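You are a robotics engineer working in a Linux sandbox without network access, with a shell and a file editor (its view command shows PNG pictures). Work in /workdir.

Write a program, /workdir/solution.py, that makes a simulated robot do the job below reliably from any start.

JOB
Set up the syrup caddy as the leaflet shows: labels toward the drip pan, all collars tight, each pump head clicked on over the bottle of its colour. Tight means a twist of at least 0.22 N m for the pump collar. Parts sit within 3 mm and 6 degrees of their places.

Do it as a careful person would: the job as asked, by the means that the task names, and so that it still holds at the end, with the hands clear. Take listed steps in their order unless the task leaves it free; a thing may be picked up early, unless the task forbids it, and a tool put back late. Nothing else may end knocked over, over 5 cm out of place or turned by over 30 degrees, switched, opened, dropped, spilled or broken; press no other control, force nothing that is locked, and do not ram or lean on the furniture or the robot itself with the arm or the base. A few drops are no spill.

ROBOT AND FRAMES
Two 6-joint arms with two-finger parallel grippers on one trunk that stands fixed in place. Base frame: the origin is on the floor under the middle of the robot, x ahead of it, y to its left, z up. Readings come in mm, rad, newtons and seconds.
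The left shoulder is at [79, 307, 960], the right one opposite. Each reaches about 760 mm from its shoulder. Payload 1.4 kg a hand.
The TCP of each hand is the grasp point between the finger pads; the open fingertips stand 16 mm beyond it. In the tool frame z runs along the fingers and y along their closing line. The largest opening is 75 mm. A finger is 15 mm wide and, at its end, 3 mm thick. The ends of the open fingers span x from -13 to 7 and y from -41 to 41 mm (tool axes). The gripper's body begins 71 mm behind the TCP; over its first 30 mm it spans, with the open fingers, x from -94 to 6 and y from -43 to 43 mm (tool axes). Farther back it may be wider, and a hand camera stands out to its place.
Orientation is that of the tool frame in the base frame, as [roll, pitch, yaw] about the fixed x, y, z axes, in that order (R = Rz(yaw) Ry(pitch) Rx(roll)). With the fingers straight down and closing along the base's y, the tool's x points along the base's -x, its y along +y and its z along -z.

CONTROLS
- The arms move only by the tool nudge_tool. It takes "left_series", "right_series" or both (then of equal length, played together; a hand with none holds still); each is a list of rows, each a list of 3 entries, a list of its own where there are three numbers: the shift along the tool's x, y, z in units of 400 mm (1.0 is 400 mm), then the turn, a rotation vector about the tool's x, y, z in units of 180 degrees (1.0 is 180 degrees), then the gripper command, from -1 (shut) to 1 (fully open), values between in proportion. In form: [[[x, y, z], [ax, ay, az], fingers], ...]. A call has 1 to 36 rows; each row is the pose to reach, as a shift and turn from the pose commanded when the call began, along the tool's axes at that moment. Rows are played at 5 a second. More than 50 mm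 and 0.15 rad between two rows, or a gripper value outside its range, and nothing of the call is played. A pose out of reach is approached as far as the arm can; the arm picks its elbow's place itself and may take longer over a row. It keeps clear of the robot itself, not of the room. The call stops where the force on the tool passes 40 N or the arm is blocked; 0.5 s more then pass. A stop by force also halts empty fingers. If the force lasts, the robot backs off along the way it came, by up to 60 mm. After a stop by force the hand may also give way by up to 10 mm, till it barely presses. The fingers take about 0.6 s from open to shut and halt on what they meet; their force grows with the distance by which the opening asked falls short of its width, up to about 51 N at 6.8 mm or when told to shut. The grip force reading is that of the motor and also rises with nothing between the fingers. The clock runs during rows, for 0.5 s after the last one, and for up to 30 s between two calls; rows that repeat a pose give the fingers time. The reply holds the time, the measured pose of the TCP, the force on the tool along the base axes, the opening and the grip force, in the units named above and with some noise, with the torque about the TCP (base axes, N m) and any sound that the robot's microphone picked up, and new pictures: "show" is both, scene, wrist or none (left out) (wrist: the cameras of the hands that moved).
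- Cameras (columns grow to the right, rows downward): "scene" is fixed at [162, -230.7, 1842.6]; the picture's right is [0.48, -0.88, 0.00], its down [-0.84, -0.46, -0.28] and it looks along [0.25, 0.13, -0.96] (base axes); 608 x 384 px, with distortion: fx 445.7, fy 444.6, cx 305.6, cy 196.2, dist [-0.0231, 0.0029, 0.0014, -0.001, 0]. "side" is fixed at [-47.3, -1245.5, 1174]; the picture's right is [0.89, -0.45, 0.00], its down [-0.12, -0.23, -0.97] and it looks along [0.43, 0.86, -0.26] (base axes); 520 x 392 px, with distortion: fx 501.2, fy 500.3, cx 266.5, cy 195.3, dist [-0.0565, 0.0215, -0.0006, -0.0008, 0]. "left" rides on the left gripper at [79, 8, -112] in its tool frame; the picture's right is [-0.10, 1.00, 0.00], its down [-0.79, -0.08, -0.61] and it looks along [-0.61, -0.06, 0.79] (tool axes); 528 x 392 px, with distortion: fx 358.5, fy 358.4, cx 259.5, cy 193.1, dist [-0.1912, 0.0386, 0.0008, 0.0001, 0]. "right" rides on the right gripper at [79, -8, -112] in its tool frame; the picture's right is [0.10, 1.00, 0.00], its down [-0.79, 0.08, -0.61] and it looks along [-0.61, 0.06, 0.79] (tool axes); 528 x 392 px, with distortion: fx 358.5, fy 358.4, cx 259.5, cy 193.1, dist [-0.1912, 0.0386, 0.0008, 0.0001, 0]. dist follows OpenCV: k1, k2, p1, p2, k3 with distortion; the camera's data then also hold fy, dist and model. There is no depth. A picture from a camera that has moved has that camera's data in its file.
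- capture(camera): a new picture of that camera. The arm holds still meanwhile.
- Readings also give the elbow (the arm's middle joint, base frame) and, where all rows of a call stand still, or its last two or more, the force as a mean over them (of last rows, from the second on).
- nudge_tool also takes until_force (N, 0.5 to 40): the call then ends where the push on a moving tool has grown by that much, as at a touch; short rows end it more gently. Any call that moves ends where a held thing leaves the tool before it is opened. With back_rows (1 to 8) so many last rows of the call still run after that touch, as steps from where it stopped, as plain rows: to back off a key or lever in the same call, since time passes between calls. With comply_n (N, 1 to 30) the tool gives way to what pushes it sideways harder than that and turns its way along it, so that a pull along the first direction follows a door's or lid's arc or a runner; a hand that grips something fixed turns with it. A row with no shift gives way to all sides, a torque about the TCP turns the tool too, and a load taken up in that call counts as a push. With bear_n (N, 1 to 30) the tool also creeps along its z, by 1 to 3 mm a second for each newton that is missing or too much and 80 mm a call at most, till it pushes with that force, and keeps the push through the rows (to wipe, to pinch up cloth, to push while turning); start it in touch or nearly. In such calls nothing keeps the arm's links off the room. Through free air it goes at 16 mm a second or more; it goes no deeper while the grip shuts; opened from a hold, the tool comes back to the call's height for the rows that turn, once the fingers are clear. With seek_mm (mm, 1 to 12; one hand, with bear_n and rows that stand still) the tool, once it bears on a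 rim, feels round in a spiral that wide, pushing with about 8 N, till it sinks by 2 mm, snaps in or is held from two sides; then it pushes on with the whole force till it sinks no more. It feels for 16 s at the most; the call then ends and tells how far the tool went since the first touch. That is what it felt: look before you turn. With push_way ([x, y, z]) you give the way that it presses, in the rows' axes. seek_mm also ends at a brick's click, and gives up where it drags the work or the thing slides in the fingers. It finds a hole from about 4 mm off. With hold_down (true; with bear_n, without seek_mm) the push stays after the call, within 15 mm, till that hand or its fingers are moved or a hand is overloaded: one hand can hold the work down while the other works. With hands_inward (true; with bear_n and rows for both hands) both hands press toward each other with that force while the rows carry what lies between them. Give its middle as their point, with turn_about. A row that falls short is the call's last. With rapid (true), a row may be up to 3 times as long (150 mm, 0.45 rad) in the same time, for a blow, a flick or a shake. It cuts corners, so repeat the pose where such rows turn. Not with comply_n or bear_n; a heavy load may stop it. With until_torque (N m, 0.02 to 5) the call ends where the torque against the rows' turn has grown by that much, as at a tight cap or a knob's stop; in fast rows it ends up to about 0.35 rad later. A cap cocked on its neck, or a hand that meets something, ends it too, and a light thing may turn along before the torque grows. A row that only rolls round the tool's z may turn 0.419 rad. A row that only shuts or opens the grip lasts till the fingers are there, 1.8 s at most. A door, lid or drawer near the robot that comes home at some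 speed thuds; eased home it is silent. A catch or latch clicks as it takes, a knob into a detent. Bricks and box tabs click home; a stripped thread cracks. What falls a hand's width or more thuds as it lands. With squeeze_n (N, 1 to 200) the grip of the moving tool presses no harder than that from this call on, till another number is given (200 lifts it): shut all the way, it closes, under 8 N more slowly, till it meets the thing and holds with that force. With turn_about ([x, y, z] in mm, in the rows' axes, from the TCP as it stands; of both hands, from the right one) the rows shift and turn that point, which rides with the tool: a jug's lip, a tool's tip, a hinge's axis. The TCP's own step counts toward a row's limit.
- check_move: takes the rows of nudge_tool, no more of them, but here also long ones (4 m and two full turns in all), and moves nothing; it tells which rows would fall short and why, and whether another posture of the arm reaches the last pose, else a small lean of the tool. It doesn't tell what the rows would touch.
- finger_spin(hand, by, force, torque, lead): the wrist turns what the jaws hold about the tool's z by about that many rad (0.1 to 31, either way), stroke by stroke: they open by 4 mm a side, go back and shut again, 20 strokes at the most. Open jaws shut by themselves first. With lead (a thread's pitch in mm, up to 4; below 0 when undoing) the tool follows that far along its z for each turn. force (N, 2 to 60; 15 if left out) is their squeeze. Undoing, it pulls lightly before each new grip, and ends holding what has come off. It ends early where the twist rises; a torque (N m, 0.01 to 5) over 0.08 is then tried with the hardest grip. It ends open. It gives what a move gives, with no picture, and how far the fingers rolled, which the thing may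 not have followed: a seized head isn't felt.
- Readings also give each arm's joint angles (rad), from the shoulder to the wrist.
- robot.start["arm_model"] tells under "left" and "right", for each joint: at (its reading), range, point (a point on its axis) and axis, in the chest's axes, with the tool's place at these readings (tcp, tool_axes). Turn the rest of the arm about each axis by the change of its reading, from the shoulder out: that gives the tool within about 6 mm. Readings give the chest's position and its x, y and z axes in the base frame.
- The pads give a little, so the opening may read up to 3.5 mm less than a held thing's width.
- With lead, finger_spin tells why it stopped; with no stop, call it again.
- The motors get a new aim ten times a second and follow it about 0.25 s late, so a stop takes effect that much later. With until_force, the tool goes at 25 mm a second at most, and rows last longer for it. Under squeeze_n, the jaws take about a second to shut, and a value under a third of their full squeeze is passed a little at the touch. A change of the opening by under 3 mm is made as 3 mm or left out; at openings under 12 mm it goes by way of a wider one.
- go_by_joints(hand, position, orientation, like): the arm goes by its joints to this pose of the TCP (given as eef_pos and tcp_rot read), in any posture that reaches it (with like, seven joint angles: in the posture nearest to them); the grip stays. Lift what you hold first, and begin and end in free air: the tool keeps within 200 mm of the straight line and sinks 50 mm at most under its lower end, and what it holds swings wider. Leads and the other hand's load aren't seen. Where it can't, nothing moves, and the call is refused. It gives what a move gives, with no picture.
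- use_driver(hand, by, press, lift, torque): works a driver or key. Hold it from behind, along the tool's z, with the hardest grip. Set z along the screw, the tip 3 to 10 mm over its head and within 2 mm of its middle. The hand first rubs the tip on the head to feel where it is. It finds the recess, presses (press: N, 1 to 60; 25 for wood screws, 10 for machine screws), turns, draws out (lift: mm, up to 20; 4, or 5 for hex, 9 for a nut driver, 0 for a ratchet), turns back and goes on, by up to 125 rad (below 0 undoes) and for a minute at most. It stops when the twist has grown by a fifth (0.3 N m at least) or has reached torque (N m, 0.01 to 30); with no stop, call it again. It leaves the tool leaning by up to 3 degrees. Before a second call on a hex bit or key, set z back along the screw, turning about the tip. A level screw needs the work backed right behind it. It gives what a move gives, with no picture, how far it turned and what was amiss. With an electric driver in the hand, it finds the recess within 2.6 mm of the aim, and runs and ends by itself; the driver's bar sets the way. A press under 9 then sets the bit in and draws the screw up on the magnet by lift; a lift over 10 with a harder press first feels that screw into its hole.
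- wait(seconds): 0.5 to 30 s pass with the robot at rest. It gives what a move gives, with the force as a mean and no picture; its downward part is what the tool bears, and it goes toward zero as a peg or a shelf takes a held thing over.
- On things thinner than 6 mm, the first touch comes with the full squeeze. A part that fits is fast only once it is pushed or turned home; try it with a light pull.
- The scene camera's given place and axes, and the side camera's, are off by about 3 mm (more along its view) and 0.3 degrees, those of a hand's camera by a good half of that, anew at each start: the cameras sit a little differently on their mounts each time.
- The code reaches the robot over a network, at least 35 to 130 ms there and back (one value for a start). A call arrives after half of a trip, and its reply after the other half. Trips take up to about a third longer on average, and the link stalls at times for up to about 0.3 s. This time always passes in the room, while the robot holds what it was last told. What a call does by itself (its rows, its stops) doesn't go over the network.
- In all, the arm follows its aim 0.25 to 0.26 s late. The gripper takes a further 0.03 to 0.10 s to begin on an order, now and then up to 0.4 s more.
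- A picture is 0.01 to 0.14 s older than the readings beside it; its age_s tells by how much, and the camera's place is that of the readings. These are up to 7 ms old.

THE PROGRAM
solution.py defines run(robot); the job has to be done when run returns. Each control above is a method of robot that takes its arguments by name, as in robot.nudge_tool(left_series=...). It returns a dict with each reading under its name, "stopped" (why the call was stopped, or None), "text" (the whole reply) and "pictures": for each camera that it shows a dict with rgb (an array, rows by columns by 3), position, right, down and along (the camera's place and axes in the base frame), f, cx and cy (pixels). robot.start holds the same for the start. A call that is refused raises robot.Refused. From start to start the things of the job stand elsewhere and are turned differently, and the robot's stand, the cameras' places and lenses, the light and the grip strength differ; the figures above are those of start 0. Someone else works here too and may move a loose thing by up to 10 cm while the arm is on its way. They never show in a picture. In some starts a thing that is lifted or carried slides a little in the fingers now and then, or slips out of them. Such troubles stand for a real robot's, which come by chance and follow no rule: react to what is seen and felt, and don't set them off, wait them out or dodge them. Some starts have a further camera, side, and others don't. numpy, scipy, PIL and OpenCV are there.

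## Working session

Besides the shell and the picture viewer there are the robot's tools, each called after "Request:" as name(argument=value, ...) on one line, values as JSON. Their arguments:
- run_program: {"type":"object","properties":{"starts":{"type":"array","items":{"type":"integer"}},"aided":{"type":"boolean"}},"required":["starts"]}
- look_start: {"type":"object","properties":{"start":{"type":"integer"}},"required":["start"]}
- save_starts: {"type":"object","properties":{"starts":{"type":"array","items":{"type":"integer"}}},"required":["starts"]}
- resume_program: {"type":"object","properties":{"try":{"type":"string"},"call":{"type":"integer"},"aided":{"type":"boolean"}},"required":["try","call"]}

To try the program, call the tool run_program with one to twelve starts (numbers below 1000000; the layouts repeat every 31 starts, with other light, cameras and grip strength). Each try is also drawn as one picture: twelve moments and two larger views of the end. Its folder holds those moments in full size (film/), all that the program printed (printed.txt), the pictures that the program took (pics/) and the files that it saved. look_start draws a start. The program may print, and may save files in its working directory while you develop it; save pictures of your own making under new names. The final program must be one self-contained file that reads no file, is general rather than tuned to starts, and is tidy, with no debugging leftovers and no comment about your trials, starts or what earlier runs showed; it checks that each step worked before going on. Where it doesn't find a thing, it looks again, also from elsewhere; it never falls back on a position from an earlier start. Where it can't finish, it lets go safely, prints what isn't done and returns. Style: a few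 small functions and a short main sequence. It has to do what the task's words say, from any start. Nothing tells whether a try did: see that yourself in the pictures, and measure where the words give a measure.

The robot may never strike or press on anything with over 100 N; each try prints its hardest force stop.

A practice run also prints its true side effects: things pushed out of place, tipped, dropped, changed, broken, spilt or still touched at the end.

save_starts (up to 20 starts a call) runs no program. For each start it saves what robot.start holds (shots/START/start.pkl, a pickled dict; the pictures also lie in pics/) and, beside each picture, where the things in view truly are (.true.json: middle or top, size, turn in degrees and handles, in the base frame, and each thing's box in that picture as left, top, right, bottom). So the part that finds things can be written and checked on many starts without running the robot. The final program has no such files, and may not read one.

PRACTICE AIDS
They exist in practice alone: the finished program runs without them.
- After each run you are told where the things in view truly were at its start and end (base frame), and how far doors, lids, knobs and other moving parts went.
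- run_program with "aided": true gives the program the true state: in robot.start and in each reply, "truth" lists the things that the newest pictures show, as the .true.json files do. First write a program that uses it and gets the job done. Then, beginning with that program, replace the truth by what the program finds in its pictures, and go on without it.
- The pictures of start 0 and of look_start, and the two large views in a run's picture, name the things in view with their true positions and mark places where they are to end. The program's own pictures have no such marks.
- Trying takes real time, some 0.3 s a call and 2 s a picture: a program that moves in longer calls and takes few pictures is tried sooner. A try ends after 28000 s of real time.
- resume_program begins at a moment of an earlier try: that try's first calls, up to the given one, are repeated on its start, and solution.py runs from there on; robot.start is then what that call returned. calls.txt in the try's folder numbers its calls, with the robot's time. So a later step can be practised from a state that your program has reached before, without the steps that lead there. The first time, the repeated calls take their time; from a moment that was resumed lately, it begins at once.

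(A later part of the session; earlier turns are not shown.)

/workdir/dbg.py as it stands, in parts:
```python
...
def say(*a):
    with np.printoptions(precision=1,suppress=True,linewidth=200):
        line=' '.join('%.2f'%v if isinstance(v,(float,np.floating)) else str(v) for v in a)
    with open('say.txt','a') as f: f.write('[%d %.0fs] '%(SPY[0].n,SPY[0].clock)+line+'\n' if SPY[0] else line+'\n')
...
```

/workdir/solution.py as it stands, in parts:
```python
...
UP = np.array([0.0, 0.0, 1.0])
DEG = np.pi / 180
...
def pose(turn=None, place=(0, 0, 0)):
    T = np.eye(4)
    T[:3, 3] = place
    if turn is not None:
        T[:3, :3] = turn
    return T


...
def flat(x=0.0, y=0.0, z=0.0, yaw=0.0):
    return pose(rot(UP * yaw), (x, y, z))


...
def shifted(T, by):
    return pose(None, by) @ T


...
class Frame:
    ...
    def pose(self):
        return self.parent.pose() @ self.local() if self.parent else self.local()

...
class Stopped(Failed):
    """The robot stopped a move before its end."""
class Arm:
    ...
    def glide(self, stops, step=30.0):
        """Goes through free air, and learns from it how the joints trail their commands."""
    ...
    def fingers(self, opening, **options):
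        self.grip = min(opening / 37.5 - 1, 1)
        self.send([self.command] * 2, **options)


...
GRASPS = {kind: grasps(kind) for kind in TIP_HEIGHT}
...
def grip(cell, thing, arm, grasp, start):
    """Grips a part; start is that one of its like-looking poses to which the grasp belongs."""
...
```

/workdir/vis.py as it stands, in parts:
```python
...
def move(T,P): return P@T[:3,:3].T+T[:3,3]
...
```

```bash
cd /workdir && cat src/70_cell.py src/75_moves.py
```

```text
# ---------------------------------------------------------------- the robot at the table

TABLE_TOP = Shape([box(600, 0, TABLE - 100, TABLE, 500, 900)])
BODY = Shape([box(40, 0, 700, 856, 130, 433), box(-20, 0, 800, 2000, 43, 43, 43)]
             + [box(60, y, 800, 1250, 58, 58, 58) for y in (-300, 300)])
LEAFLETS = Shape([box(10, 0, 0, 290, 10, 700), box(-20, 0, 240, 290, 40, 700)])
RACK_HOLES = [flat(x, 0, 12) for x in (-60, 0, 60)]
SLIDE = np.diag(np.square([6, 0.3, 6, 0.01, 0.2, 0.01]))
TABLE_DEPTH, TABLE_WIDTH = 380, 660
FOUND = {"caddy": 0.95, "rack": 0.85, "pan": 0.95, "bottle": 0.75, "pump": 1.1, "collar": 1.15, "head": 0.85}


class Cell:
    """The two arms and what is known of the parts."""

    def __init__(self, robot):
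        self.robot, self.belief = robot, Belief()
        self.arms, self.active = [Arm(robot, side, self.belief) for side in SIDES], None
        self.camera = Frame(self.belief, camera_pose(robot.start["pictures"]["scene"]), spread(4, 5, 0.007, 0.007))
        self.caddy, self.rack, self.pan = (Thing(self.belief, kind) for kind in ("caddy", "rack", "pan"))
        self.bottles, self.heads = ([Thing(self.belief, kind, c) for c in POCKETS] for kind in ("bottle", "head"))
        self.collars, self.pumps = ([Thing(self.belief, kind) for _ in POCKETS] for kind in ("collar", "pump"))
        self.parts = [self.caddy, self.rack, self.pan, *self.bottles, *self.heads, *self.collars, *self.pumps]
        for pump, hole in zip(self.pumps, RACK_HOLES):
            pump.put(hole, spread(1.5, 1, 0.02, 0), self.rack)
        self.low, self.high, self.sides = np.array([150.0, -600.0]), np.array([750.0, 600.0]), None

    @property
    def things(self):
        return [t for t in self.parts if not t.lost]

    def obstacles(self, *without):
        return [(t.shape, t.pose()) for t in self.things if t not in without] + [
            (LEAFLETS, pose(rot([0, 0.25, 0]), (self.high[0], 0, TABLE))), (BODY, np.eye(4)),
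            (TABLE_TOP, np.eye(4))]

    def room(self, points, obstacles):
        """How far a cloud of points stays from obstacles and from the table's front and back."""
        gaps = [points[..., 0] - self.low[0] + 8, self.high[0] - points[..., 0] + 10]
        return np.min(gaps + [shape.distance(carry(inv(T), points)) for shape, T in obstacles], (0, -1))

    def overview(self):
        """A picture of the whole table, with the arms out of the way."""
        self.retire()
        picture = Picture(self.robot.capture(camera="scene")["pictures"]["scene"], self.camera)
        balance(picture, self.things)
        return picture

    def spot(self, picture, thing, near=None):
        """Seeks a part on the table, near a place or anywhere, and takes it to be where it shows."""
        low, high = (self.low, self.high) if near is None else np.clip([near - 125, near + 125], self.low, self.high)
        others = [t for t in self.things if not t.rests_on(thing)]
        standing = [(t.shape, t.pose()) for t in others]
        load = [t for t in self.parts if t.base is thing]
        found = [T for score, T in find(picture, thing, load, around(picture, thing, others), low, high)
                 if score > FOUND[thing.kind] and self.room(carry(T, thing.shape.footprint), standing) > -5]
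        if found and (thing.lost or norm(found[0][:2, 3] - thing.pose()[:2, 3]) > 4):
            thing.put(found[0], spread(12, 0.3, 0.002, 0.1))
            thing.faces[:] = 0
            self.belief.update(thing.relative(picture.camera)[1], np.diag([0.16, 0.16, 0, 0, 0, 100]), np.zeros(6))
            thing.agreement = measure(picture, thing, self.things)

    def look(self, arm):
        """Takes a hand picture, measures everything in it and seeks what is no longer in its place."""
        picture = arm.picture()
        for thing in self.things:
            grip = adjoint(inv(thing.local()))
            thing.agreement = measure(picture, thing, self.things, grip @ SLIDE @ grip.T if thing is arm.held else None)
        balance(picture, self.things)
        for thing in self.things:
            if thing.parent is None and thing not in (self.caddy, self.rack) and (thing.agreement or 1) < 0.43:
                self.spot(picture, thing, thing.pose()[:2, 3])
        for bottle in self.bottles:
            if not bottle.lost and (bottle.agreement or 0) > 0.4:
                read_faces(picture, bottle, self.things)
        return picture

    def travel(self, arm, goal, opening=None):
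        if self.active is not arm:
            self.retire()
        self.active = arm
        if opening is not None and abs(opening - arm.opening) > 2:
            arm.fingers(opening)
        arm.glide(route(arm, goal, self.obstacles(arm.held)), 25 if arm.held else 40)

    def park(self, arm):
        aside = pointing((210, 495 * arm.s, 1010), 52 * DEG * arm.s, 0.2)
        arm.glide(route(arm, aside, self.obstacles(arm.held)), 25 if arm.held else 45)

    def retire(self):
        if self.active:
            self.park(self.active)
        self.active = None


def waypoints(s, start, goal):
    """Poses above both ends of a way, above the joints' way between them, and before the shoulder."""
    found = [pointing((330, 230 * s, z), -0.25 * s, 0.3) for z in (960, 1030)]
    for T in (start, goal):
        inward = unit(np.r_[[60, 300 * s] - T[:2, 3], 0])
        steps = [(0, 0), (60, 0), (130, 0), (60, 80), (60, -80)]
        found += [shifted(T, UP * up + inward * back + np.cross(UP, inward) * aside)
                  for up in (0, 40, 80, 130, 190) for back, aside in steps][1:]
    for q in np.linspace(inverse(s, start), inverse(s, goal), 4):
        found += [forward(s, q - [0, up, 0, 0, 0, 0])[0] for up in (0.15, 0.35)]
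    return found


def route(arm, goal, obstacles):
    """Poses through which the hand and its load get to the goal with room to spare."""
    start, balls = arm.pose(), hand_balls(arm.opening)
    if arm.held:
        balls = np.vstack([balls, load_balls(arm.held, arm.held.local())])
    ends = clearance(obstacles, [start, goal], balls)
    least = min(0.07, arm.slack(start), arm.slack(goal)) - 0.01

    def penalty(path):
        if min(arm.slack(T) for T in path[::2]) < least:
            return 1e4
        places = np.array([T[:3, 3] for T in path])
        need = np.minimum(22, np.minimum(*[gap - 2 + 0.25 * norm(places - T[:3, 3], axis=1)
                                           for gap, T in zip(ends, (start, goal))]))
        return 15 * max(0, (need - clearance(obstacles, path, balls)).max())

    if penalty(between(start, goal, 12, 0.06)) == 0:
        return [goal]
    nodes = [start, goal] + [T for T in waypoints(arm.s, start, goal) if penalty([T]) < 90]
    places, turns = np.array([T[:3, 3] for T in nodes]), np.array([T[:3, :3].ravel() for T in nodes])
    cost = 3 + np.hypot(norm(places - places[:, None], axis=2) / 12, norm(turns - turns[:, None], axis=2) * 12)
    unchecked = np.ones(cost.shape, bool)
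    for _ in range(900):
        total, before = dijkstra(cost, indices=0, return_predecessors=True)
        way = [1]
        while way[0]:
            way.insert(0, before[way[0]])
        legs = [leg for leg in zip(way, way[1:]) if unchecked[leg]]
        if total[1] > 220:
            break
        if not legs:
            return [nodes[k] for k in way[1:]]
        for i, j in legs:
            cost[i, j] += penalty(between(nodes[i], nodes[j], 12, 0.06))
            unchecked[i, j] = False
    raise Failed("there is no free way for the hand")


# ---------------------------------------------------------------- looking round

def viewpoints(cell, target, distance, arms):
    """Poses (cost, arm, pose) from which a hand's camera sees a target just above the fingers."""
    found, obstacles = [], cell.obstacles()
    for arm in arms:
        ahead = np.arctan2(target[1] - 300 * arm.s, target[0] - 60)
        sight = arm.camera.guess[:3, 3] + distance * np.array([-np.sin(0.35), 0, np.cos(0.35)])
        for aside in np.arange(-120, 121, 20) * DEG:
            for tilt in np.arange(0, 61, 10) * DEG:
                T = pointing(target, ahead + aside, tilt) @ pose(None, -sight)
                cost = strain(arm, [T]) + abs(aside) / 2 + abs(tilt - 0.3) + (arm is not cell.active) / 2
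                if cost < np.inf and T[2, 3] > TABLE + 150 and clearance(obstacles, [T], hand_balls(75))[0] > 25:
                    found.append((cost, arm, T))
    return sorted(found, key=lambda v: v[0])


def look_at(cell, target, distance, arms=None):
    views = viewpoints(cell, target, distance, arms or [arm for arm in cell.arms if not arm.held])
    if not views:
        raise Failed("no hand gets a view of the place")
    cell.travel(*views[0][1:], 75)
    return cell.look(views[0][1])


def look_in_seat(cell, thing):
    """Looks whether a part that was lost over a seat is in that seat."""
    parent, T = thing.last_seat
    locate(cell, parent)
    if norm((parent.pose() @ T)[:2, 3] - thing.last_place) < 30:
        thing.put(T, spread(2, 2, 0.02, 0.1), parent)
        look_at(cell, carry(thing.pose(), thing.shape.middle), 280)
        if thing.agreement is None or thing.missing:
            thing.lose()


def locate(cell, thing):
    """Seeks a part that is lost: in its seat, with the scene camera, then with the hands from place to place."""
    if thing.lost and thing.parent:
        locate(cell, thing.parent)
    if thing.lost and thing.last_seat:
        look_in_seat(cell, thing)
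    if thing.lost:
        cell.spot(cell.overview(), thing)
    places = [(cell.low[0] + x, y) for y in np.linspace(cell.low[1] + 60, 420, 6) for x in (100, 280)]
    for place in ([] if thing.last_place is None else [thing.last_place]) + places:
        if thing.lost:
            cell.spot(look_at(cell, np.r_[place, TABLE], 340), thing)
    if thing.lost:
        raise Failed(f"the {thing.name} is nowhere to be seen")


def calibrate(cell, arm):
    """Learns the errors of an arm from views of the caddy and of the parts near the arm."""
    loose = np.array([t.pose()[:3, 3] for t in cell.things if t.parent is None and t is not cell.rack])
    nearest = loose[np.argsort(np.abs(loose[:, 1] - 300 * arm.s))[:4]].mean(0)
    for target, distance in ((cell.caddy.pose()[:3, 3], 380), (nearest, 320)):
        views = viewpoints(cell, target, distance, [arm])
        for _, _, T in views[:16:5]:
            cell.travel(arm, T, 75)
            before, picture = (cell.belief.x.copy(), cell.belief.P.copy()), arm.picture()
            for thing in sorted(cell.things, key=lambda t: norm(t.pose()[:3, 3] - target) - t.shape.radius):
                thing.agreement = measure(picture, thing, cell.things)
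            if np.median([t.agreement for t in cell.things if t.agreement is not None] or 0) > 0.42:
                balance(picture, cell.things)
                break
            cell.belief.x, cell.belief.P = before


def survey(cell):
    """Finds the parts and the bounds of the table, and calibrates the arms."""
    for arm in cell.arms:
        cell.park(arm)
    picture = cell.overview()
    cell.low[0] = front_edge(picture)
    cell.high[0] = cell.low[0] + TABLE_DEPTH
    for thing in cell.parts:
        if thing.lost and not thing.parent:
            cell.spot(picture, thing)
        if thing is cell.rack and not thing.lost:
            cell.low[1] = thing.pose()[1, 3] - 30
    locate(cell, cell.caddy)
    for arm in cell.arms:
        calibrate(cell, arm)
    for thing in cell.parts:
        locate(cell, thing)
    cell.sides = cell.rack.pose()[1, 3] + np.array([10, TABLE_WIDTH])


# ---------------------------------------------------------------- choosing grips

Hold = namedtuple("Hold", "cost arm grip pose")
Move = namedtuple("Move", "cost arm grip start end final")


@contextmanager
def supposing(poses):
    """Plans as if some loose parts stood at other poses, or (None) were not there."""
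    guesses = {thing: thing.guess for thing in poses}
    for thing, T in poses.items():
        thing.guess = None if T is None else T @ inv(thing.pose()) @ thing.guess
    yield
    for thing, guess in guesses.items():
        thing.guess = guess


def cheapest(options):
    return min(options, key=lambda v: v[0], default=None)


def holds(cell, thing, place, rise, room, like=None):
    """The ways to hold a part at a place, the cheapest first; like limits them to the grips of other holds."""
    obstacles, grasps, found = cell.obstacles(thing), GRASPS[thing.kind], []
    everything = [(arm, grip) for arm in cell.arms for grip in range(len(grasps))]
    for arm, grip in everything if like is None else [(hold.arm, hold.grip) for hold in like[:24]]:
        cost, turned = stance(arm, thing, grasps[grip], place, rise, obstacles, GRIP_WIDTH[thing.kind] + room)
        if turned is not None:
            found.append(Hold(cost + awkwardness(grasps[grip]), arm, grip, turned))
    return sorted(found, key=lambda hold: hold.cost)


def lift_of(thing):
    return WAY_IN[thing.kind] if thing.parent else 25


def picks_of(cell, thing):
    return holds(cell, thing, thing.pose(), lift_of(thing), GRIP_ROOM[thing.kind])


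def puts_of(cell, thing, goal):
    grasps = GRASPS[thing.kind]
    puts = holds(cell, thing, goal, WAY_IN[thing.kind], 3 if thing is cell.pan else 8)
    if thing is cell.pan:
        dipped = goal @ pose(rot([DIP, 0, 0])) @ inv(goal)
        puts = [hold for hold in puts if hold.arm.slack(dipped @ hold.pose @ grasps[hold.grip]) > 0.15]
    excess = [tilt_of(grasps[hold.grip]) - MOST_TILT[thing.kind] * DEG for hold in puts]
    puts = [hold._replace(cost=hold.cost + (over > 0) * (4 + 20 * over)) for hold, over in zip(puts, excess)]
    return sorted(puts, key=lambda hold: hold.cost)


def pairs(picks, puts):
    return [Move(a.cost + b.cost, a.arm, a.grip, a.pose, b.pose, True)
            for a in picks for b in puts if (a.arm, a.grip) == (b.arm, b.grip)]


def free_spots(cell, thing, kept=()):
    """For a few roomy places on the table, the poses in which a part can stand there."""
    grid = np.array([[x, y, TABLE] for x in range(260, 541, 20) for y in np.arange(*cell.sides, 20)], float)
    turns = [flat(yaw=yaw * DEG) for yaw in range(0, 360 // TURNS[thing.kind], 30)]
    points = np.stack([grid[:, None] + carry(T, thing.shape.footprint) for T in turns], 1)
    room = cell.room(points, [(t.shape, t.pose()) for t in cell.things if t is not thing])
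    room[points[..., 1].max(-1) > cell.sides[1]] = 0
    if kept:
        room[cell.room(points, kept) < 23] = 0
    most = room.max(1)
    cost = np.abs(grid[:, 0] - 380) + 0.5 * np.abs(grid[:, 1]) - 4 * np.minimum(most, 60) + 100 * (most < 22)
    cost[most < 12] = np.inf
    for _ in range(14):
        k = cost.argmin()
        if cost[k] < np.inf:
            yield [shifted(T, grid[k]) for T, gap in zip(turns, room[k]) if gap >= min(22, most[k] - 2)]
        cost[norm(grid - grid[k], axis=1) < 60] = np.inf


def stopover(cell, thing, puts=(), kept=()):
    """The cheapest move to a spot clear of the shapes in kept, with the cost of going on to one of the puts."""
    picks, moves = picks_of(cell, thing), []
    enough = sum(found[0].cost for found in (picks, puts) if found) + 4
    for spots in free_spots(cell, thing, kept):
        for spot in spots:
            onward = cheapest(pairs(holds(cell, thing, spot, 25, GRIP_ROOM[thing.kind], puts), puts))
            if onward or not puts:
                moves += [move._replace(cost=move.cost + 1 + (onward.cost if puts else 0), final=False)
                          for move in pairs(picks, holds(cell, thing, spot, 25, 14, picks))]
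        if moves and cheapest(moves).cost < enough:
            break
    return cheapest(moves)


def next_move(cell, thing, goal):
    """The move of a part to its goal, or to a spot on the way where the grip is changed."""
    picks, puts = picks_of(cell, thing), puts_of(cell, thing, goal)
    move = cheapest(pairs(picks, puts))
    if thing.kind != "pump" and picks and puts and (not move or move.cost > picks[0].cost + puts[0].cost + 3):
        move = cheapest(filter(None, (move, stopover(cell, thing, puts))))
    return move


def hinders(other, thing, move):
    """Whether another part stands in the way of a move, or of the hand that makes it."""
    hand = [backed_off(T @ GRASPS[thing.kind][move.grip], by) for T in (move.start, move.end) for by in (0, 55)]
    gap = thing.shape.distance(carry(inv(move.end) @ other.pose(), other.shape.footprint)).min()
    return gap < 23 or clearance([(other.shape, other.pose())], hand, hand_balls(60)).min() < 5
```

```bash
cd /workdir && cat src/80_steps.py
```

```text
# ---------------------------------------------------------------- picking up and setting down

SQUEEZE = {"pan": 30, "bottle": 40, "pump": 30, "collar": 30, "head": 200}


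def confirm(cell, thing, expected):
    """Makes sure that the last picture showed a thing about where it was expected."""
    if thing.agreement is None or thing.missing:
        if thing.parent:
            cell.belief.loosen(thing.slot, spread(3, 3, 0.02, 0.05))
            look_at(cell, carry(thing.pose(), thing.shape.middle), 300)
        if thing.missing or not thing.parent:
            (thing.base if thing.base.missing else thing).lose()
        raise Failed(f"the {thing.name} does not show where it was")
    off = untwist(inv(expected) @ thing.pose())
    if norm(off[:3]) > 12 or abs(off[5]) > 0.3:
        raise Failed(f"the {thing.name} has moved")


def reach_for(cell, arm, thing, target, opening):
    """Brings the open hand to the pose that target() gives, looking twice at the thing on the way."""
    expected = thing.pose()
    cell.travel(arm, backed_off(target(), 55), opening)
    cell.look(arm)
    confirm(cell, thing, expected)
    arm.glide([backed_off(target(), 24)], 14)
    cell.look(arm)
    confirm(cell, thing, expected)
    arm.settle(backed_off(target(), 24), within=3)
    arm.glide([target()], 9)
    arm.settle(target(), within=1.5, tries=2)


def gripped(arm, thing):
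    return abs(arm.opening - GRIP_WIDTH[thing.kind] + 1.5) < 4.5


def take_hold(arm, thing, turn):
    """Lets a gripped part ride on the hand: the pads have centred it and set it upright between them."""
    T = inv(arm.pose()) @ thing.pose() @ turn
    axis = unit(T[:3, 2] * [1, 0, 1])
    T[:3, :3] = rot(np.cross(T[:3, 2], axis)) @ T[:3, :3]
    if thing.kind in ("pan", "bottle"):
        T = T @ flat(yaw=np.pi / 4 - (np.arctan2(T[1, 0], T[1, 1]) + np.pi / 4) % (np.pi / 2))
    T[1, 3] = 0
    thing.note_seat()
    thing.put(T, spread(1.2, 1.2, 0.015, 0.03), arm)
    arm.held = thing


def grip(cell, thing, arm, grasp, start):
    """Grips a part; start is that one of its like-looking poses to which the grasp belongs."""
    turn = inv(thing.pose()) @ start
    reach_for(cell, arm, thing, lambda: thing.pose() @ turn @ grasp, GRIP_WIDTH[thing.kind] + GRIP_ROOM[thing.kind])
    arm.fingers(0, squeeze_n=SQUEEZE[thing.kind])
    if not gripped(arm, thing):
        raise Failed(f"the fingers missed the {thing.name}")
    take_hold(arm, thing, turn)


def pick(cell, thing, move):
    rise = lift_of(thing)
    grip(cell, thing, move.arm, GRASPS[thing.kind][move.grip], move.start)
    move.arm.glide([shifted(move.arm.pose(), UP * rise)], 12)


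def look_holding(cell, arm):
    if not gripped(arm, arm.held):
        raise Failed(f"the {arm.held.name} has left the fingers")
    cell.look(arm)


def check_caddy(cell):
    """Makes sure that the last picture showed the caddy, or something on it, where it was."""
    measured = [t for t in cell.things if t.base is cell.caddy and t.agreement is not None]
    if measured and all(t.missing for t in measured):
        cell.caddy.lose()
        raise Failed("the caddy has moved")


def open_and_withdraw(arm, opening):
    arm.relax()
    arm.held = None
    arm.fingers(opening)
    arm.glide([backed_off(arm.pose(), 55)], 14)


def let_go(cell, arm, parent, T, doubt, room):
    """Opens the fingers by room, draws back and checks that the part is at the pose T on its parent."""
    thing = arm.held
    thing.put(T, doubt, parent)
    open_and_withdraw(arm, arm.opening + room)
    expected = thing.pose()
    cell.look(arm)
    confirm(cell, thing, expected)


def set_down(cell, arm, spot):
    thing = arm.held
    cell.travel(arm, shifted(spot @ inv(thing.local()), UP * 20))
    look_holding(cell, arm)
    T = spot @ inv(thing.local())
    arm.glide([shifted(T, UP * 6)], 8)
    arm.follow(arm.line([shifted(T, UP * -2)], 3), -1.5 * UP)
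    P = thing.pose()
    let_go(cell, arm, None, flat(*P[:2, 3], TABLE, yaw_of(P)), spread(2, 0.3, 0.002, 0.04), 16)


def move_aside(cell, thing, move):
    """Carries out a move to a spot on the table; tells whether there was one."""
    if move:
        pick(cell, thing, move)
        set_down(cell, move.arm, move.end)
    return bool(move)


def with_room(cell, thing, plan, kept=()):
    """The move that plan() gives. If it gives none, the small parts that hinder one are first moved aside."""
    move = plan()
    if move:
        return move
    loose = [t for t in cell.things if t.parent is None and t not in (thing, cell.caddy, cell.rack, cell.pan)]
    with supposing(dict.fromkeys(loose)):
        move = plan()
    for other in loose:
        if move and not other.lost and hinders(other, thing, move):
            move_aside(cell, other, stopover(cell, other, kept=[*kept, (thing.shape, move.end)]))
    return plan()


def fetch(cell, thing, goal):
    """Gets a part into a grip in which it can be put at goal(); gives the arm and the turn it will have there."""
    for _ in range(4):
        move = with_room(cell, thing, lambda: next_move(cell, thing, goal()))
        if move and move.final:
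            turn = inv(goal()) @ move.end
            pick(cell, thing, move)
            return move.arm, turn
        if not move_aside(cell, thing, move):
            break
    raise Failed(f"there is no way to reach the {thing.name} or its place")


# ---------------------------------------------------------------- fitting parts together

RIMS = {"pan": [(7, 0)], "bottle": [(30, 0)], "pump": [(100, 0), (28, 72)], "collar": [(38, 0), (11, 15)],
        "head": [(12, 0)]}
PECKS = [(0, 0), (0, 0), (1.5, 0), (-1.5, 0), (0, 1.5), (0, -1.5)]
SEATED = {"pan": spread(0.7, 1, 0.005, 0.004), "bottle": spread(0.8, 0.7, 0.004, 0.03),
          "pump": spread(0.7, 1, 0.01, 0), "collar": spread(0.7, 1.5, 0.01, 0), "head": spread(0.5, 1, 0.01, 0.07)}


class Fitting:
    """A held part on its way into the seat whose pose seat() gives."""

    def __init__(self, cell, arm, seat):
        self.cell, self.arm, self.thing, self.seat = cell, arm, arm.held, seat

    def at(self, height, x=0.0, y=0.0):
        return self.seat() @ flat(x, y, height) @ inv(self.thing.local())

    def offset(self, lead=0):
        """Where the part's axis, at the height lead, is from the seat."""
        return carry(inv(self.seat()) @ self.thing.pose(), UP * lead)

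    def height(self):
        return self.offset()[2]

    def line_up(self, target, lead=0):
        """Brings the part just over a rim, to target(gap), minding its axis at the height lead."""
        self.arm.glide([target(9)], 8)
        look_holding(self.cell, self.arm)
        check_caddy(self.cell)
        point = carry(self.thing.local(), UP * lead)
        self.arm.settle(target(9), point, 1, 2)
        self.arm.glide([target(4)], 2.5)
        self.arm.settle(target(4), point, 0.7, 2)

    def passes(self, rim, T):
        """Whether the part sinks past a rim under a light push; a head then has to stand a firm one."""
        head = self.thing.kind == "head"
        for force in (5, 9) if head else (4,):
            if self.height() > rim - 4:
                self.arm.press(T, -force * UP)
        return self.height() < rim - 4 and (not head or self.push())

    def enter(self, rim, lead):
        """Gets the part past a rim that it meets at that height, trying round about if it lands on it."""
        drift = np.zeros(2)
        for peck in PECKS:
            x, y = peck - drift
            self.line_up(lambda gap: self.at(rim + gap, x, y), lead)
            self.arm.follow(self.arm.line([self.at(rim - 6, x, y)], 1.5))
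            drift += (self.offset(lead)[:2] - peck) / 2
            if self.passes(rim, self.at(rim - 6, x, y)):
                return
            self.arm.relax()
        raise Failed(f"the {self.thing.name} does not go in")

    def sink(self):
        for rim, lead in RIMS[self.thing.kind]:
            self.enter(rim, lead)
        self.arm.follow(self.arm.line([self.at(-2)], 3))
        for force in (2, 5, 5):
            self.arm.press(self.at(-2), -force * UP)
            if self.height() < 2.5:
                return
        raise Failed(f"the {self.thing.name} does not go all the way down")

    def dip(self):
        """Dips the pan's front edge into the recess, slides it to the wall and lays the pan flat."""
        turn = flat(yaw=np.pi * (self.seat()[:3, 1] @ self.cell.caddy.pose()[:3, 1] < 0))

        def edge_at(x, y, z, roll=DIP):
            return self.seat() @ turn @ pose(rot([roll, 0, 0]), (x, y - 20, z)) @ flat(0, 20) @ turn @ inv(self.thing.local())

        for y in (3, 4.5, 2):
            self.line_up(lambda gap: edge_at(0, y, 7 + gap))
            axes = (self.seat() @ turn)[:3, :3]
            for place, force in (((0, y, 1), (0, 0, -2)), ((3, y, 1), (2, 0, -2)), ((-3, y, 1), (-2, 0, -2)),
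                                 ((0, -1.5, 1), (0, -2.5, -2)), ((0, -1, -1, 0), (0, -1.5, -3))):
                self.arm.follow(self.arm.line([edge_at(*place)], 2), axes @ force)
            for x, y_ in ((0, 0), (2, 1), (-2, -1), (2, -1), (-2, 1)):
                self.arm.press(self.at(-1.5), axes @ (x, y_, -3))
                if self.height() < 1.5:
                    return
            self.arm.relax()
        raise Failed("the pan does not go into its recess")

    def push(self):
        """Pushes a head till it snaps on, as long as it is on its stem; tells whether it is."""
        self.arm.heard, on_stem = "", True
        with suppress(Stopped):
            for force in (14, 22, 30, 30):
                if on_stem and "snap" not in self.arm.heard:
                    self.arm.bear(self.at(0), force)
                    on_stem = -12 < self.height() < 5.5
            self.arm.resume()
        self.thing.clicked = "snap" in self.arm.heard
        if self.height() < -12:
            raise Failed(f"the {self.thing.name} has slid off its stem")
        return on_stem or self.thing.clicked

    def carry_out(self):
        """Takes the part to its seat and fits it; draws it out again if it does not go in."""
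        kind, seat = self.thing.kind, self.seat()
        self.cell.travel(self.arm, self.at(WAY_IN[kind] + 4))
        try:
            if kind == "head":
                self.enter(*RIMS[kind][0])
            elif kind == "pan":
                self.dip()
            else:
                self.sink()
        except Failed:
            self.arm.relax()
            self.arm.glide([shifted(self.arm.pose(), UP * (seat[2, 3] + WAY_IN[kind] - self.thing.pose()[2, 3]))], 8)
            raise


def sits(thing, parent, T):
    """Whether a part is at the pose T on its parent, or at one that looks the same."""
    if thing.parent is not parent:
        return False
    off, turns = inv(T) @ thing.local(), TURNS[thing.kind]
    return norm(off[:3, 3]) < 3 and abs(wrap(yaw_of(off) * turns)) / turns < 5 * DEG


def install(cell, thing, parent, T):
    """Puts a part into its seat, which has the pose T on the parent."""
    locate(cell, parent)
    locate(cell, thing)
    if sits(thing, parent, T):
        return
    arm, turn = fetch(cell, thing, lambda: parent.pose() @ T)
    thing.last_seat = parent, T @ turn
    Fitting(cell, arm, lambda: parent.pose() @ T @ turn).carry_out()
    let_go(cell, arm, parent, T @ turn, SEATED[thing.kind], 5 if thing is cell.pan else 12)
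    if thing is cell.pan:
        thing.put(T @ turn, spread(4, 2, 0.02, 0.02), parent)
        look_at(cell, thing.pose()[:3, 3], 300)
    if thing.missing or not sits(thing, parent, T):
        raise Failed(f"the {thing.name} does not sit right")


def refit(cell, head, T):
    """Takes a new grip on a head that sits on its stem, turns it to the pose T and pushes it home."""
    pump, hold = head.parent, cheapest(puts_of(cell, head, head.pose()))
    if not hold:
        raise Failed(f"there is no way to reach the {head.name}")
    grip(cell, head, hold.arm, GRASPS["head"][hold.grip], hold.pose)
    fitting = Fitting(cell, hold.arm, lambda: pump.pose() @ T)
    hold.arm.follow(hold.arm.line([fitting.at(fitting.height())], 4))
    if not head.clicked:
        fitting.push()
    let_go(cell, hold.arm, pump, T, SEATED["head"], 12)


def front_face(cell, bottle):
    """The face that bears a bottle's label; the hands look round the bottle till that is clear."""
    for attempt in range(6):
        locate(cell, bottle)
        faces, T = label_candidates(bottle), bottle.pose()
        if len(faces) == 1:
            return faces[0]
        views = []
        for cost, arm, view in viewpoints(cell, carry(T, UP * 65), 260, cell.arms):
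            back = inv(view @ arm.camera.guess)
            for k in faces:
                hidden = any(shape.hides(carry(inv(P) @ T @ quarter(k), LABEL), inv(back @ P)[:3, 3]).mean() > 0.3
                             for shape, P in cell.obstacles(bottle))
                if facing(back @ T @ quarter(k)) > 0.35 and not hidden:
                    views.append((cost - 4 * facing(back @ T @ quarter(k)), arm, view))
        if views and attempt != 3:
            cell.travel(*cheapest(views)[1:], 75)
            cell.look(cell.active)
        else:
            move_aside(cell, bottle, stopover(cell, bottle))
    raise Failed(f"the label of the {bottle.name} is not to be seen")


# ---------------------------------------------------------------- screwing a collar on

PITCH, TIGHT = 2.0, 0.45


def strokes(cell, collar):
    """The arm, its lean and the longest run of headings (falling) through which it can turn a collar."""
    place, obstacles, runs = collar.pose()[:3, 3] + UP * TIP_HEIGHT["collar"], cell.obstacles(collar), []
    yaws = np.arange(180, -181, -10) * DEG
    for arm in cell.arms:
        for tilt in (15, 10, 20, 25, 30, 35, 40):
            poses = [by_tip(place, yaw, tilt * DEG) for yaw in yaws]
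            good = np.array([arm.slack(T) > 0.2 and arm.slack(backed_off(T, 55)) > 0.03 for T in poses])
            good &= clearance(obstacles, poses, hand_balls(48)) > 2
            for span in np.split(np.arange(len(yaws)), np.flatnonzero(np.diff(good)) + 1):
                if good[span[0]] and len(span) > 3:
                    runs.append((abs(tilt - 15) / 4 - len(span) - (arm is cell.active), arm, tilt * DEG, yaws[span]))
    if not runs:
        raise Failed("there is no room to turn the collar")
    return cheapest(runs)[1:]


def tighten(cell, collar):
    """Runs a collar down its thread with a light grip, then twists it tight with the hardest."""
    arm, tilt, yaws = strokes(cell, collar)

    def at(yaw):
        return by_tip(collar.pose()[:3, 3] + UP * TIP_HEIGHT["collar"], yaw, tilt)

    def arc(a, b):
        return [at(yaw) for yaw in np.linspace(a, b, int(abs(a - b) / 0.125) + 2)[1:]]

    def swing_back(yaw):
        arm.fingers(48)
        arm.follow(arc(yaw, yaws[0]))
        arm.settle(at(yaws[0]), within=2, tries=1)

    def turned_to():
        yaw = yaws[0] - (yaws[0] - yaw_of(arm.pose()) + 0.3) % (2 * np.pi) + 0.3
        collar.guess = shifted(collar.guess, -UP * (yaws[0] - yaw) * PITCH / (2 * np.pi))
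        return yaw

    middle = yaws[len(yaws) // 2]
    reach_for(cell, arm, collar, lambda: at(middle), 50)
    swing_back(middle)
    for _ in range(int(26 / (yaws[0] - yaws[-1])) + 4):
        arm.fingers(0, squeeze_n=14)
        if not gripped(arm, collar):
            raise Failed("the fingers missed the collar")
        try:
            arm.follow(arc(yaws[0], yaws[-1]), until_torque=0.15)
        except Stopped:
            swing_back(turned_to())
            arm.fingers(0, squeeze_n=200)
            for yaw in np.arange(yaws[0], max(yaws[-1], yaws[0] - 60 * DEG), -6 * DEG)[1:]:
                arm.follow([at(yaw)])
                if arm.moment[2] > TIGHT:
                    open_and_withdraw(arm, 48)
                    cell.belief.loosen(collar.slot, spread(0.5, 1.5, 0.01, 0))
                    cell.belief.loosen(collar.parent.slot, spread(0.6, 0, 0.003, 0.04))
                    cell.look(arm)
                    return
        swing_back(turned_to())
    raise Failed("the collar does not get tight")


# ---------------------------------------------------------------- bringing the caddy within reach

CADDY_GRASPS = [by_tip((x, 28, 28), yaw * DEG, tilt * DEG) for x in (-39, 39) for yaw in (90, 270)
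                for tilt in (25, 35, 45)]


def distance_out(place, arms):
    return min(np.hypot(place[0] - 60, place[1] - 300 * arm.s) for arm in arms)


def pan_puts(cell, T):
    """The ways to put the pan in if the caddy stood at the pose T."""
    with supposing({cell.caddy: T}):
        return puts_of(cell, cell.pan, T @ flat(*RECESS))


def overreach(cell, T):
    """By about how much the caddy at the pose T stands too far off for the hands to fit the next parts."""
    if cell.pan.parent is not cell.caddy:
        return 30 * max(min([hold.cost for hold in pan_puts(cell, T)] + [10]) - 2.5, 0)
    pockets = carry(T, np.array(list(POCKETS.values()), float))
    by_rack = [min(cell.arms, key=lambda arm: distance_out(cell.rack.pose()[:2, 3], [arm]))]
    return max(0, *(max(distance_out(p, cell.arms) - 465, distance_out(p, by_rack) - 560) for p in pockets))


def sweep(cell, goal):
    return [cell.caddy.pose()] + between(cell.caddy.pose(), goal, 20, 1)


def in_the_way(cell, goal):
    """The loose things that the caddy would come near on its way to the goal."""
    backs, found = [inv(T) for T in sweep(cell, goal)], []
    for thing in cell.things:
        if thing.parent is None and thing is not cell.caddy:
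            rim = carry(thing.pose(), thing.shape.footprint)
            gaps = cell.caddy.shape.distance(np.stack([carry(back, rim) for back in backs])).min(1)
            if gaps.min() < min(20, gaps[0] - 3):
                found.append(thing)
    return found


def near_place(cell, fixed):
    """The best place for the caddy: within easy reach, well on the table, and with little in the way."""
    T = cell.caddy.pose()
    best = 3 * overreach(cell, T), T
    for x, y in sorted(((x, y) for x in range(0, -261, -15) for y in range(-200, 201, 20)), key=norm):
        goal, cost = shifted(T, (x, y, 0)), 20 + 0.15 * np.hypot(x, y)
        corner = carry(goal, cell.caddy.shape.footprint).min(0)
        if cost < best[0] and goal[0, 3] > 330 and corner[0] > cell.low[0] + 20 and corner[1] > cell.sides[0] - 30:
            cost += sum(np.inf if t in fixed else 100 if t is cell.pan else 45 for t in in_the_way(cell, goal))
            if cost < best[0]:
                best = cheapest([best, (cost + 3 * overreach(cell, shifted(goal, (8, 0, 0))), goal)])
    return best[1]


def drag(cell, goal):
    """Takes the caddy by a wall between two pockets, eases its weight and slides it to the goal."""
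    caddy, options = cell.caddy, []
    obstacles = cell.obstacles(*[t for t in cell.things if t.rests_on(caddy)])
    for arm in cell.arms:
        for grasp in CADDY_GRASPS:
            path = [T @ grasp for T in sweep(cell, goal)]
            path += [backed_off(path[0], 55), backed_off(path[-1], 55)]
            gap = clearance(obstacles, path, hand_balls(46)).min()
            options.append((strain(arm, path) + 20 / max(gap, 1e-3) + abs(tilt_of(grasp) - 0.7), arm, grasp))
    cost, arm, grasp = cheapest(options)
    if cost > 20:
        raise Failed("no hand can get at the caddy")
    reach_for(cell, arm, caddy, lambda: caddy.pose() @ grasp, 46)
    arm.fingers(0, squeeze_n=200)
    if not gripped(arm, caddy):
        caddy.lose()
        raise Failed("the fingers missed the caddy")
    shift = (goal[:3, 3] - caddy.pose()[:3, 3]) * [1, 1, 0]
    end, way, pull = shifted(arm.pose(), shift), unit(shift), 5.0
    try:
        for _ in range(int(norm(shift) / 30) + 6):
            left = arm.miss(end) @ way
            if left < 8 or not gripped(arm, caddy):
                break
            aim = shifted(end, -way * max(left - 30, 0))
            arm.follow(arm.line([aim], 6), 5 * UP + pull * way)
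            pull = np.clip(pull + 0.1 * arm.miss(aim) @ way, 0, 14)
    finally:
        arm.relax()
        T = flat(yaw=yaw_of(arm.pose()) - yaw_of(grasp))
        place = carry(arm.pose(), TIP) - carry(T @ grasp, TIP)
        caddy.put(shifted(T, [*place[:2], TABLE]), spread(5, 0.3, 0.002, 0.04))
    open_and_withdraw(arm, 46)
    expected = caddy.pose()
    cell.look(arm)
    confirm(cell, caddy, expected)
    look_at(cell, caddy.pose()[:3, 3], 340, [arm])


def clear_away(cell, thing, goal):
    """Moves a part off the caddy's way to the goal; tells whether there was room for it."""
    kept = [(cell.caddy.shape, T) for T in sweep(cell, goal)]
    puts = pan_puts(cell, goal) if thing is cell.pan else ()
    return move_aside(cell, thing, with_room(cell, thing, lambda: stopover(cell, thing, puts, kept), kept))


def bring_near(cell):
    """Clears the way and slides the caddy to where the hands can work over it."""
    for thing in cell.parts:
        locate(cell, thing)
    fixed = [cell.rack]
    for _ in range(10):
        goal = near_place(cell, fixed)
        if np.allclose(goal, cell.caddy.pose()):
            return
        blocking = in_the_way(cell, goal)
        if not blocking:
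            drag(cell, goal)
        elif not clear_away(cell, blocking[0], goal):
            fixed.append(blocking[0])
```

```bash
cd /workdir && cat src/90_main.py dbg.py dbg_run.py
```

```text
# ---------------------------------------------------------------- the job

def put_pan(cell):
    if cell.pan.parent is not cell.caddy:
        bring_near(cell)
    install(cell, cell.pan, cell.caddy, flat(*RECESS))


def put_bottle(cell, k):
    bottle = cell.bottles[k]
    front = front_face(cell, bottle)
    install(cell, bottle, cell.caddy, flat(*POCKETS[bottle.colour]) @ quarter(-front))
    if label_candidates(bottle) != [front]:
        raise Failed(f"the label of the {bottle.name} faces the wrong way")


def put_pump(cell, k):
    """The pumps are taken from the near end of the rack."""
    free = [pump for pump in cell.pumps if pump.parent not in cell.bottles[:k]]
    pump = min(free, key=lambda t: -1 if t.lost or t.parent is not cell.rack else t.pose()[0, 3])
    install(cell, pump, cell.bottles[k], flat(z=26))


def put_collar(cell, k):
    install(cell, cell.collars[k], cell.bottles[k], flat(z=122))


def tighten_collar(cell, k):
    locate(cell, cell.collars[k])
    if cell.collars[k].parent is not cell.bottles[k]:
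        put_collar(cell, k)
    tighten(cell, cell.collars[k])


def put_head(cell, k):
    head, pump = cell.heads[k], next(pump for pump in cell.pumps if pump.parent is cell.bottles[k])
    T = flat(z=122, yaw=yaw_of(cell.caddy.pose()) - yaw_of(pump.pose()))
    locate(cell, head)
    if head.parent is not pump:
        install(cell, head, pump, T)
    if not (head.clicked and sits(head, pump, T)):
        refit(cell, head, T)
    if not (head.clicked and sits(head, pump, T)):
        raise Failed(f"the {head.name} does not click on straight")


def put_away(cell, arm):
    """Puts the held part back: a pump into the rack, anything else onto the table."""
    thing, options = arm.held, []
    if thing.kind == "pump":
        taken = [pump.local() for pump in cell.pumps if pump.parent is cell.rack]
        spots = [cell.rack.pose() @ T for T in RACK_HOLES if all(norm((T - P)[:3, 3]) > 20 for P in taken)]
    else:
        spots = [spot for spots in free_spots(cell, thing) for spot in spots]
    for spot in spots:
        options.append(stance(arm, thing, inv(thing.local()), spot, 108 if thing.kind == "pump" else 25,
                              cell.obstacles(thing), arm.opening + 14))
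    if not options or cheapest(options)[1] is None:
        raise Failed(f"there is no place to put the {thing.name} back")
    if thing.kind == "pump":
        T = inv(cell.rack.pose()) @ cheapest(options)[1]
        Fitting(cell, arm, lambda: cell.rack.pose() @ T).carry_out()
        let_go(cell, arm, cell.rack, T, spread(1.5, 1, 0.02, 0), 12)
    else:
        set_down(cell, arm, cheapest(options)[1])


def rise(cell, arm):
    """Draws a hand that is down among the parts back and up, as far as that is free."""
    start, balls = arm.pose(), hand_balls(arm.opening)
    path = [backed_off(start, by) for by in range(15, 151, 15)]
    free = (clearance(cell.obstacles(arm.held), path, balls) > 3) & [arm.slack(T) > 0.06 for T in path]
    reach = np.argmin(np.r_[free, False])
    if reach and start[2, 3] < TABLE + 220:
        arm.glide([path[reach - 1]], 20)


def recover(cell):
    """Gets the hands empty and clear of the parts after a step has failed."""
    for arm in cell.arms:
        if arm.held and not gripped(arm, arm.held):
            arm.held.lose()
            arm.held = None
        if arm.grip == -1 and not arm.held:
            open_and_withdraw(arm, arm.opening + 12)
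    if cell.active and len(cell.things) < len(cell.parts):
        rise(cell, cell.active)
    if cell.sides is not None:
        locate(cell, cell.caddy)
        locate(cell, cell.rack)
    for arm in cell.arms:
        if arm.held:
            put_away(cell, arm)


def attempt(cell, name, step, *args):
    """Carries out a step, starting it afresh a few times if need be."""
    for _ in range(5):
        try:
            recover(cell)
            step(cell, *args)
            return True
        except (Failed, cell.robot.Refused) as trouble:
            print(f"Trouble in the step '{name}': {trouble}")
    return False


def for_each_colour(name, step):
    return [(name.format(colour), step, k) for k, colour in enumerate(POCKETS)]


STEPS = [("find the parts", survey),
         ("lay the drip pan in", put_pan),
         ("slide the caddy within reach", bring_near),
         *for_each_colour("stand the {} bottle in", put_bottle),
         *for_each_colour("put a pump into the {} bottle", put_pump),
         *for_each_colour("put a collar on the {} bottle", put_collar),
         *for_each_colour("tighten the {} bottle's collar", tighten_collar),
         *for_each_colour("click the {} head on", put_head)]


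def run(robot):
    cell, steps = Cell(robot), list(STEPS)
    while steps and attempt(cell, *steps[0]):
        steps.pop(0)
    attempt(cell, "draw the hands clear", Cell.retire)
    for name, *_ in steps:
        print("Not done:", name)
import pickle,os,time,traceback
def tpose(t):
    T=flat(*t['centre'][:2],t['foot_top_z'][0],np.radians(t['yaw']))
    return T@flat(0,14.5,0) if 'head' in t['name'] else T
KINDS={'syrup caddy':'caddy','steel drip pan':'pan','syrup bottle':'bottle','syrup pump':'pump','pump collar':'collar','pump head':'head','rack':'rack'}
def kind_of(t):
    for k,v in KINDS.items():
        if t['name'].endswith(k): return v,(t['name'].split()[0] if v in('bottle','head') else None)
    return None,None
def overlay(pic,things,k=1):
    im=cv2.resize(np.ascontiguousarray(pic.data['rgb'][...,::-1]),None,fx=k,fy=k,interpolation=cv2.INTER_CUBIC)
    im[cv2.resize(pic.clear,None,fx=k,fy=k,interpolation=cv2.INTER_NEAREST)==0]//=2
    back=inv(pic.camera.pose())
    for t in things:
        uv=pic.trace(t.shape,back@t.pose(),around(pic,t,things),3)[0]
        for u,v in uv: cv2.circle(im,(int((u+.5)*k),int((v+.5)*k)),0,(0,255,0),-1)
        if len(uv) and t.agreement is not None: cv2.putText(im,'%.2f'%t.agreement,tuple(int(a) for a in uv.mean(0)*k),0,.4,(0,255,255),1)
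    return im
class Spy:
    """wraps the robot: logs every call"""
    def __init__(s,robot):
        s.r=robot;s.start=robot.start;s.Refused=robot.Refused;s.n=0;s.truth=robot.start.get('truth',[]);s.clock=0
    def __getattr__(s,name):
        def call(**kw):
            r=getattr(s.r,name)(**kw);s.n+=1
            if r.get('truth'): s.truth=r['truth']
            s.clock=r.get('clock',s.clock)
            extra=[l for l in r.get('text','').split('\n') if l and name!='check_move' and not l.startswith(('clock','left_','right_','chest','left joints','right joints','taken','stopped','stops so far'))][:3]
            if r.get('stopped') or extra: say('!!',name,'torque' if 'torque grew' in str(r.get('stopped')) else (r.get('stopped'),extra))
            if 'left_eef_pos' in r: s.reply=r
            s.text=r.get('text');return r
        return call
SPY=[None];T0=time.time()
def say(*a):
    with np.printoptions(precision=1,suppress=True,linewidth=200):
        line=' '.join('%.2f'%v if isinstance(v,(float,np.floating)) else str(v) for v in a)
    with open('say.txt','a') as f: f.write('[%d %.0fs] '%(SPY[0].n,SPY[0].clock)+line+'\n' if SPY[0] else line+'\n')
def true_of(t):
    c=[x for x in SPY[0].truth if kind_of(x)==(t.kind,t.colour) and 'size' in x]
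    if not c or t.lost: return None
    m=carry(t.pose(),np.array([0,-14.5*(t.kind=='head'),{'pump':67}.get(t.kind,t.shape.middle[2])]));x=min(c,key=lambda x:norm(x['centre']-m))
    return x,m
def brief(t):
    if t.lost: return t.name+' LOST'
    r=true_of(t);q='%s q=%s'%(t.name,'-' if t.agreement is None else '%.2f'%t.agreement)
    if r is None: return q
    x,m=r;T=t.pose();dy='' if t.kind in('pump','collar') else ' dyaw %.1f'%((np.degrees(yaw_of(T))-x['yaw']+45)%90-45 if t.kind!='head' else np.degrees(wrap(yaw_of(T)-np.radians(x['yaw']))))
    return q+' true%s z%d yaw%d tilt%s e-t%s%s'%(np.array(x['centre'],int),x['foot_top_z'][0],x['yaw'],x['tilt'],(m-x['centre']).round(1),dy)
def snapshot(c,camera,arm=None):
    return dict(side=arm and arm.side,opening=arm and arm.opening,tool=arm and arm.pose(),cam=camera.pose(),mount=camera.local(),table=camera.table,low=c.low.copy(),high=c.high.copy(),
      things=[(t.kind,t.colour,t.pose(),bool(arm) and t is arm.held,t.agreement,(lambda G:G@c.belief.P@G.T)(t.relative(camera)[1])) for t in c.things])
def state(arm):
    r=SPY[0].reply;s=arm.side
    with np.printoptions(precision=1,suppress=True): return 'tip%s lag%s F%s M%s w%.1f'%(carry(arm.pose(),TIP),carry(arm.command,TIP)-carry(arm.reading,TIP),r[s+'_ft_force'],r[s+'_moment'],arm.opening)

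CELL=[None];AIM=[None];FIT=[None];LAST=[None]
def hook(name,before=None,after=None,owner=None):
    f=getattr(owner,name) if owner else globals()[name]
    def g(*a,**k):
        if before: before(*a,**k)
        r=f(*a,**k)
        if after: after(r,*a,**k)
        return r
    g.__name__=name
    if owner: setattr(owner,name,g)
    else: globals()[name]=g
def rel():
    f=FIT[0];return (untwist(inv(f.seat())@f.thing.pose())*[1,1,1,57.3,57.3,57.3]).round(1)
def flush():
    if LAST[0]:
        n,pic,arm,pre=LAST[0];LAST[0]=None;c=CELL[0]
        pickle.dump(dict(pre=pre,post=snapshot(c,pic.camera,arm),data=pic.data,truth=SPY[0].truth),open('o/%04d.pkl'%n,'wb'))
        cv2.imwrite('o/%04d.jpg'%n,overlay(pic,c.things,2),[1,85])
def took(pic,arm):
    c=CELL[0];LAST[0]=SPY[0].n,pic,arm,snapshot(c,pic.camera,arm)
def looked(r,c,arm):
    flush();t=arm.held or AIM[0]
    if t: say('  look',brief(t),'| caddy',c.caddy.agreement,*(['rel',rel()] if FIT[0] and arm.held else []),*([t.faces] if t.kind=='bottle' else []))
def listing(*a):
    flush()
    for t in CELL[0].parts: say('    ',brief(t),*([t.faces] if t.kind=='bottle' else []))
class Pk(pickle.Pickler):
    def persistent_id(s,o): return 'spy' if isinstance(o,Spy) else o.__name__ if isinstance(o,type) and globals().get(o.__name__) is o else None
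class Unpk(pickle.Unpickler):
    def persistent_load(s,k): return SPY[0] if k=='spy' else globals()[k]
def dump(c):
    with open('o/%04d.cell'%SPY[0].n,'wb') as f: Pk(f).dump(c)
def install_hooks():
    hook('__init__',None,lambda r,c,robot:CELL.__setitem__(0,c),Cell)
    hook('picture',None,took,Arm);hook('overview',None,lambda pic,c:took(pic,None),Cell);hook('look',None,looked,Cell)
    hook('send',lambda *a,**k:flush(),None,Arm)
    hook('find',None,lambda r,pic,t,*a:say('  find',t.name,[(round(float(s),2),*T[:2,3].astype(int).tolist()) for s,T in r[:2]],'was',None if t.lost else t.pose()[:2,3],t.agreement) if SPY[0].clock>15 or not r or r[0][0]<1.1 else 0)
    hook('calibrate',lambda c,a:listing() if a.s>0 else 0,lambda r,c,a:say('cal',a.side,c.belief.x[a.zero]*1000,[round(float(t.agreement),2) for t in c.things if t.agreement is not None]))
    hook('survey',None,lambda r,c:(listing(),say('bounds',c.low,c.high,c.sides)))
    hook('attempt',lambda c,name,step,*a:(say('==',step.__name__,*a,'real %d cpu %d'%(time.time()-T0,time.process_time())),dump(c)))
    hook('reach_for',lambda c,arm,t,*a:(AIM.__setitem__(0,t),FIT.__setitem__(0,None)),lambda r,c,arm,t,target,o:say('  reached miss',arm.miss(target())))
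    hook('pick',lambda c,t,m:say('pick',t.name,m.arm.side,'tilt',round(np.degrees(tilt_of(GRASPS[t.kind][m.grip]))),'cost',m.cost,'to',m.end[:3,3].round()),lambda r,c,t,m:say('  picked w',m.arm.opening))
    hook('set_down',lambda *a:FIT.__setitem__(0,None))
    hook('carry_out',lambda f:FIT.__setitem__(0,f),lambda r,f:say('  fitted',rel(),state(f.arm)),Fitting)
    hook('line_up',None,lambda r,f,*a:say('  lined',rel()),Fitting)
    hook('height',None,lambda r,f:say('   h',rel()),Fitting)
    hook('bear',None,lambda r,a,T,f:say('  bear',f,rel(),state(a)),Arm)
    hook('follow',None,lambda r,a,path,forces=0,**k:say('   f',np.array(forces) if np.ndim(forces)==1 else '',rel() if FIT[0] and a.held else '',state(a)) if np.ndim(forces)==1 else say('   tw',state(a)) if len(path)==1 and a.grip==-1 and not a.held else 0,Arm)
    hook('drag',lambda c,g:say('drag',(g-c.caddy.pose())[:2,3]),lambda r,c,g:say('  dragged, off',(g-c.caddy.pose())[:2,3],'over',float(overreach(c,c.caddy.pose()))))
    hook('strokes',None,lambda r,*a:say('strokes',r[0].side,np.degrees([r[1],r[2][0],r[2][-1]])))
    hook('front_face',None,lambda r,c,b:say('front',r,b.faces,'label yaw',np.degrees(yaw_of(b.pose()@quarter(r))),brief(b)))
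    hook('__init__',lambda e,*a:'torque grew' in str(a) or say('XX',*a),None,Failed)
real_run=run
def run(robot):
    os.makedirs('o',exist_ok=True);SPY[0]=Spy(robot);install_hooks();STEPS[0]=('find',survey)
    try:
        if 'RESUME' in globals():
            c=CELL[0]=Unpk(open(RESUME[0],'rb')).load();SPY[0].reply=robot.start
            for st in STEPS[RESUME[1]]:
                if not attempt(c,*st): break
            attempt(c,'retire',Cell.retire)
        else: real_run(SPY[0])
        SPY[0].capture(camera='scene');listing()
    except Exception: say(traceback.format_exc());raise
```

```bash
cd /workdir && cat > fault.py <<'EOF'

FAULTS={0:[('pump',0),('yaw',0),('head',2)],1:[('bottle',1),('collar',0),('yaw',1)],2:[('head',0),('pump',2),('collar',2)],
        3:[('collar',0),('bottle',0),('head',1)],4:[('bottle',2),('pump',1),('head',0)],5:[('head',0),('yaw',2),('bottle',0)]}
COUNT={};PLAN=FAULTS[int(os.getcwd().split('start')[-1])%6]
def due(kind):
    n=COUNT.get(kind,0);COUNT[kind]=n+1
    return (kind,n) in PLAN
plain_pick=pick
def pick(cell,thing,move):
    if not due(thing.kind): return plain_pick(cell,thing,move)
    arm=move.arm
    grip(cell,thing,arm,GRASPS[thing.kind][move.grip],move.start)
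    arm.glide([shifted(arm.pose(),UP*26)],12)
    say('FAULT drop',thing.name)
    arm.fingers(arm.opening+10)
    arm.glide([shifted(arm.pose(),UP*(70 if thing.kind=='bottle' else 35))],12)
    arm.fingers(0)
    raise Stopped('injected slip')
plain_install=install
def install(cell,thing,parent,T):
    if thing.kind=='head' and due('yaw'):
        say('FAULT yaw');T=T@flat(yaw=9*DEG)
    plain_install(cell,thing,parent,T)
EOF
cat src/*.py dbg.py dbg_run.py fault.py > solution.py && python3 -m py_compile solution.py && cp -r src old/src_023
```

```text
(no output)
```

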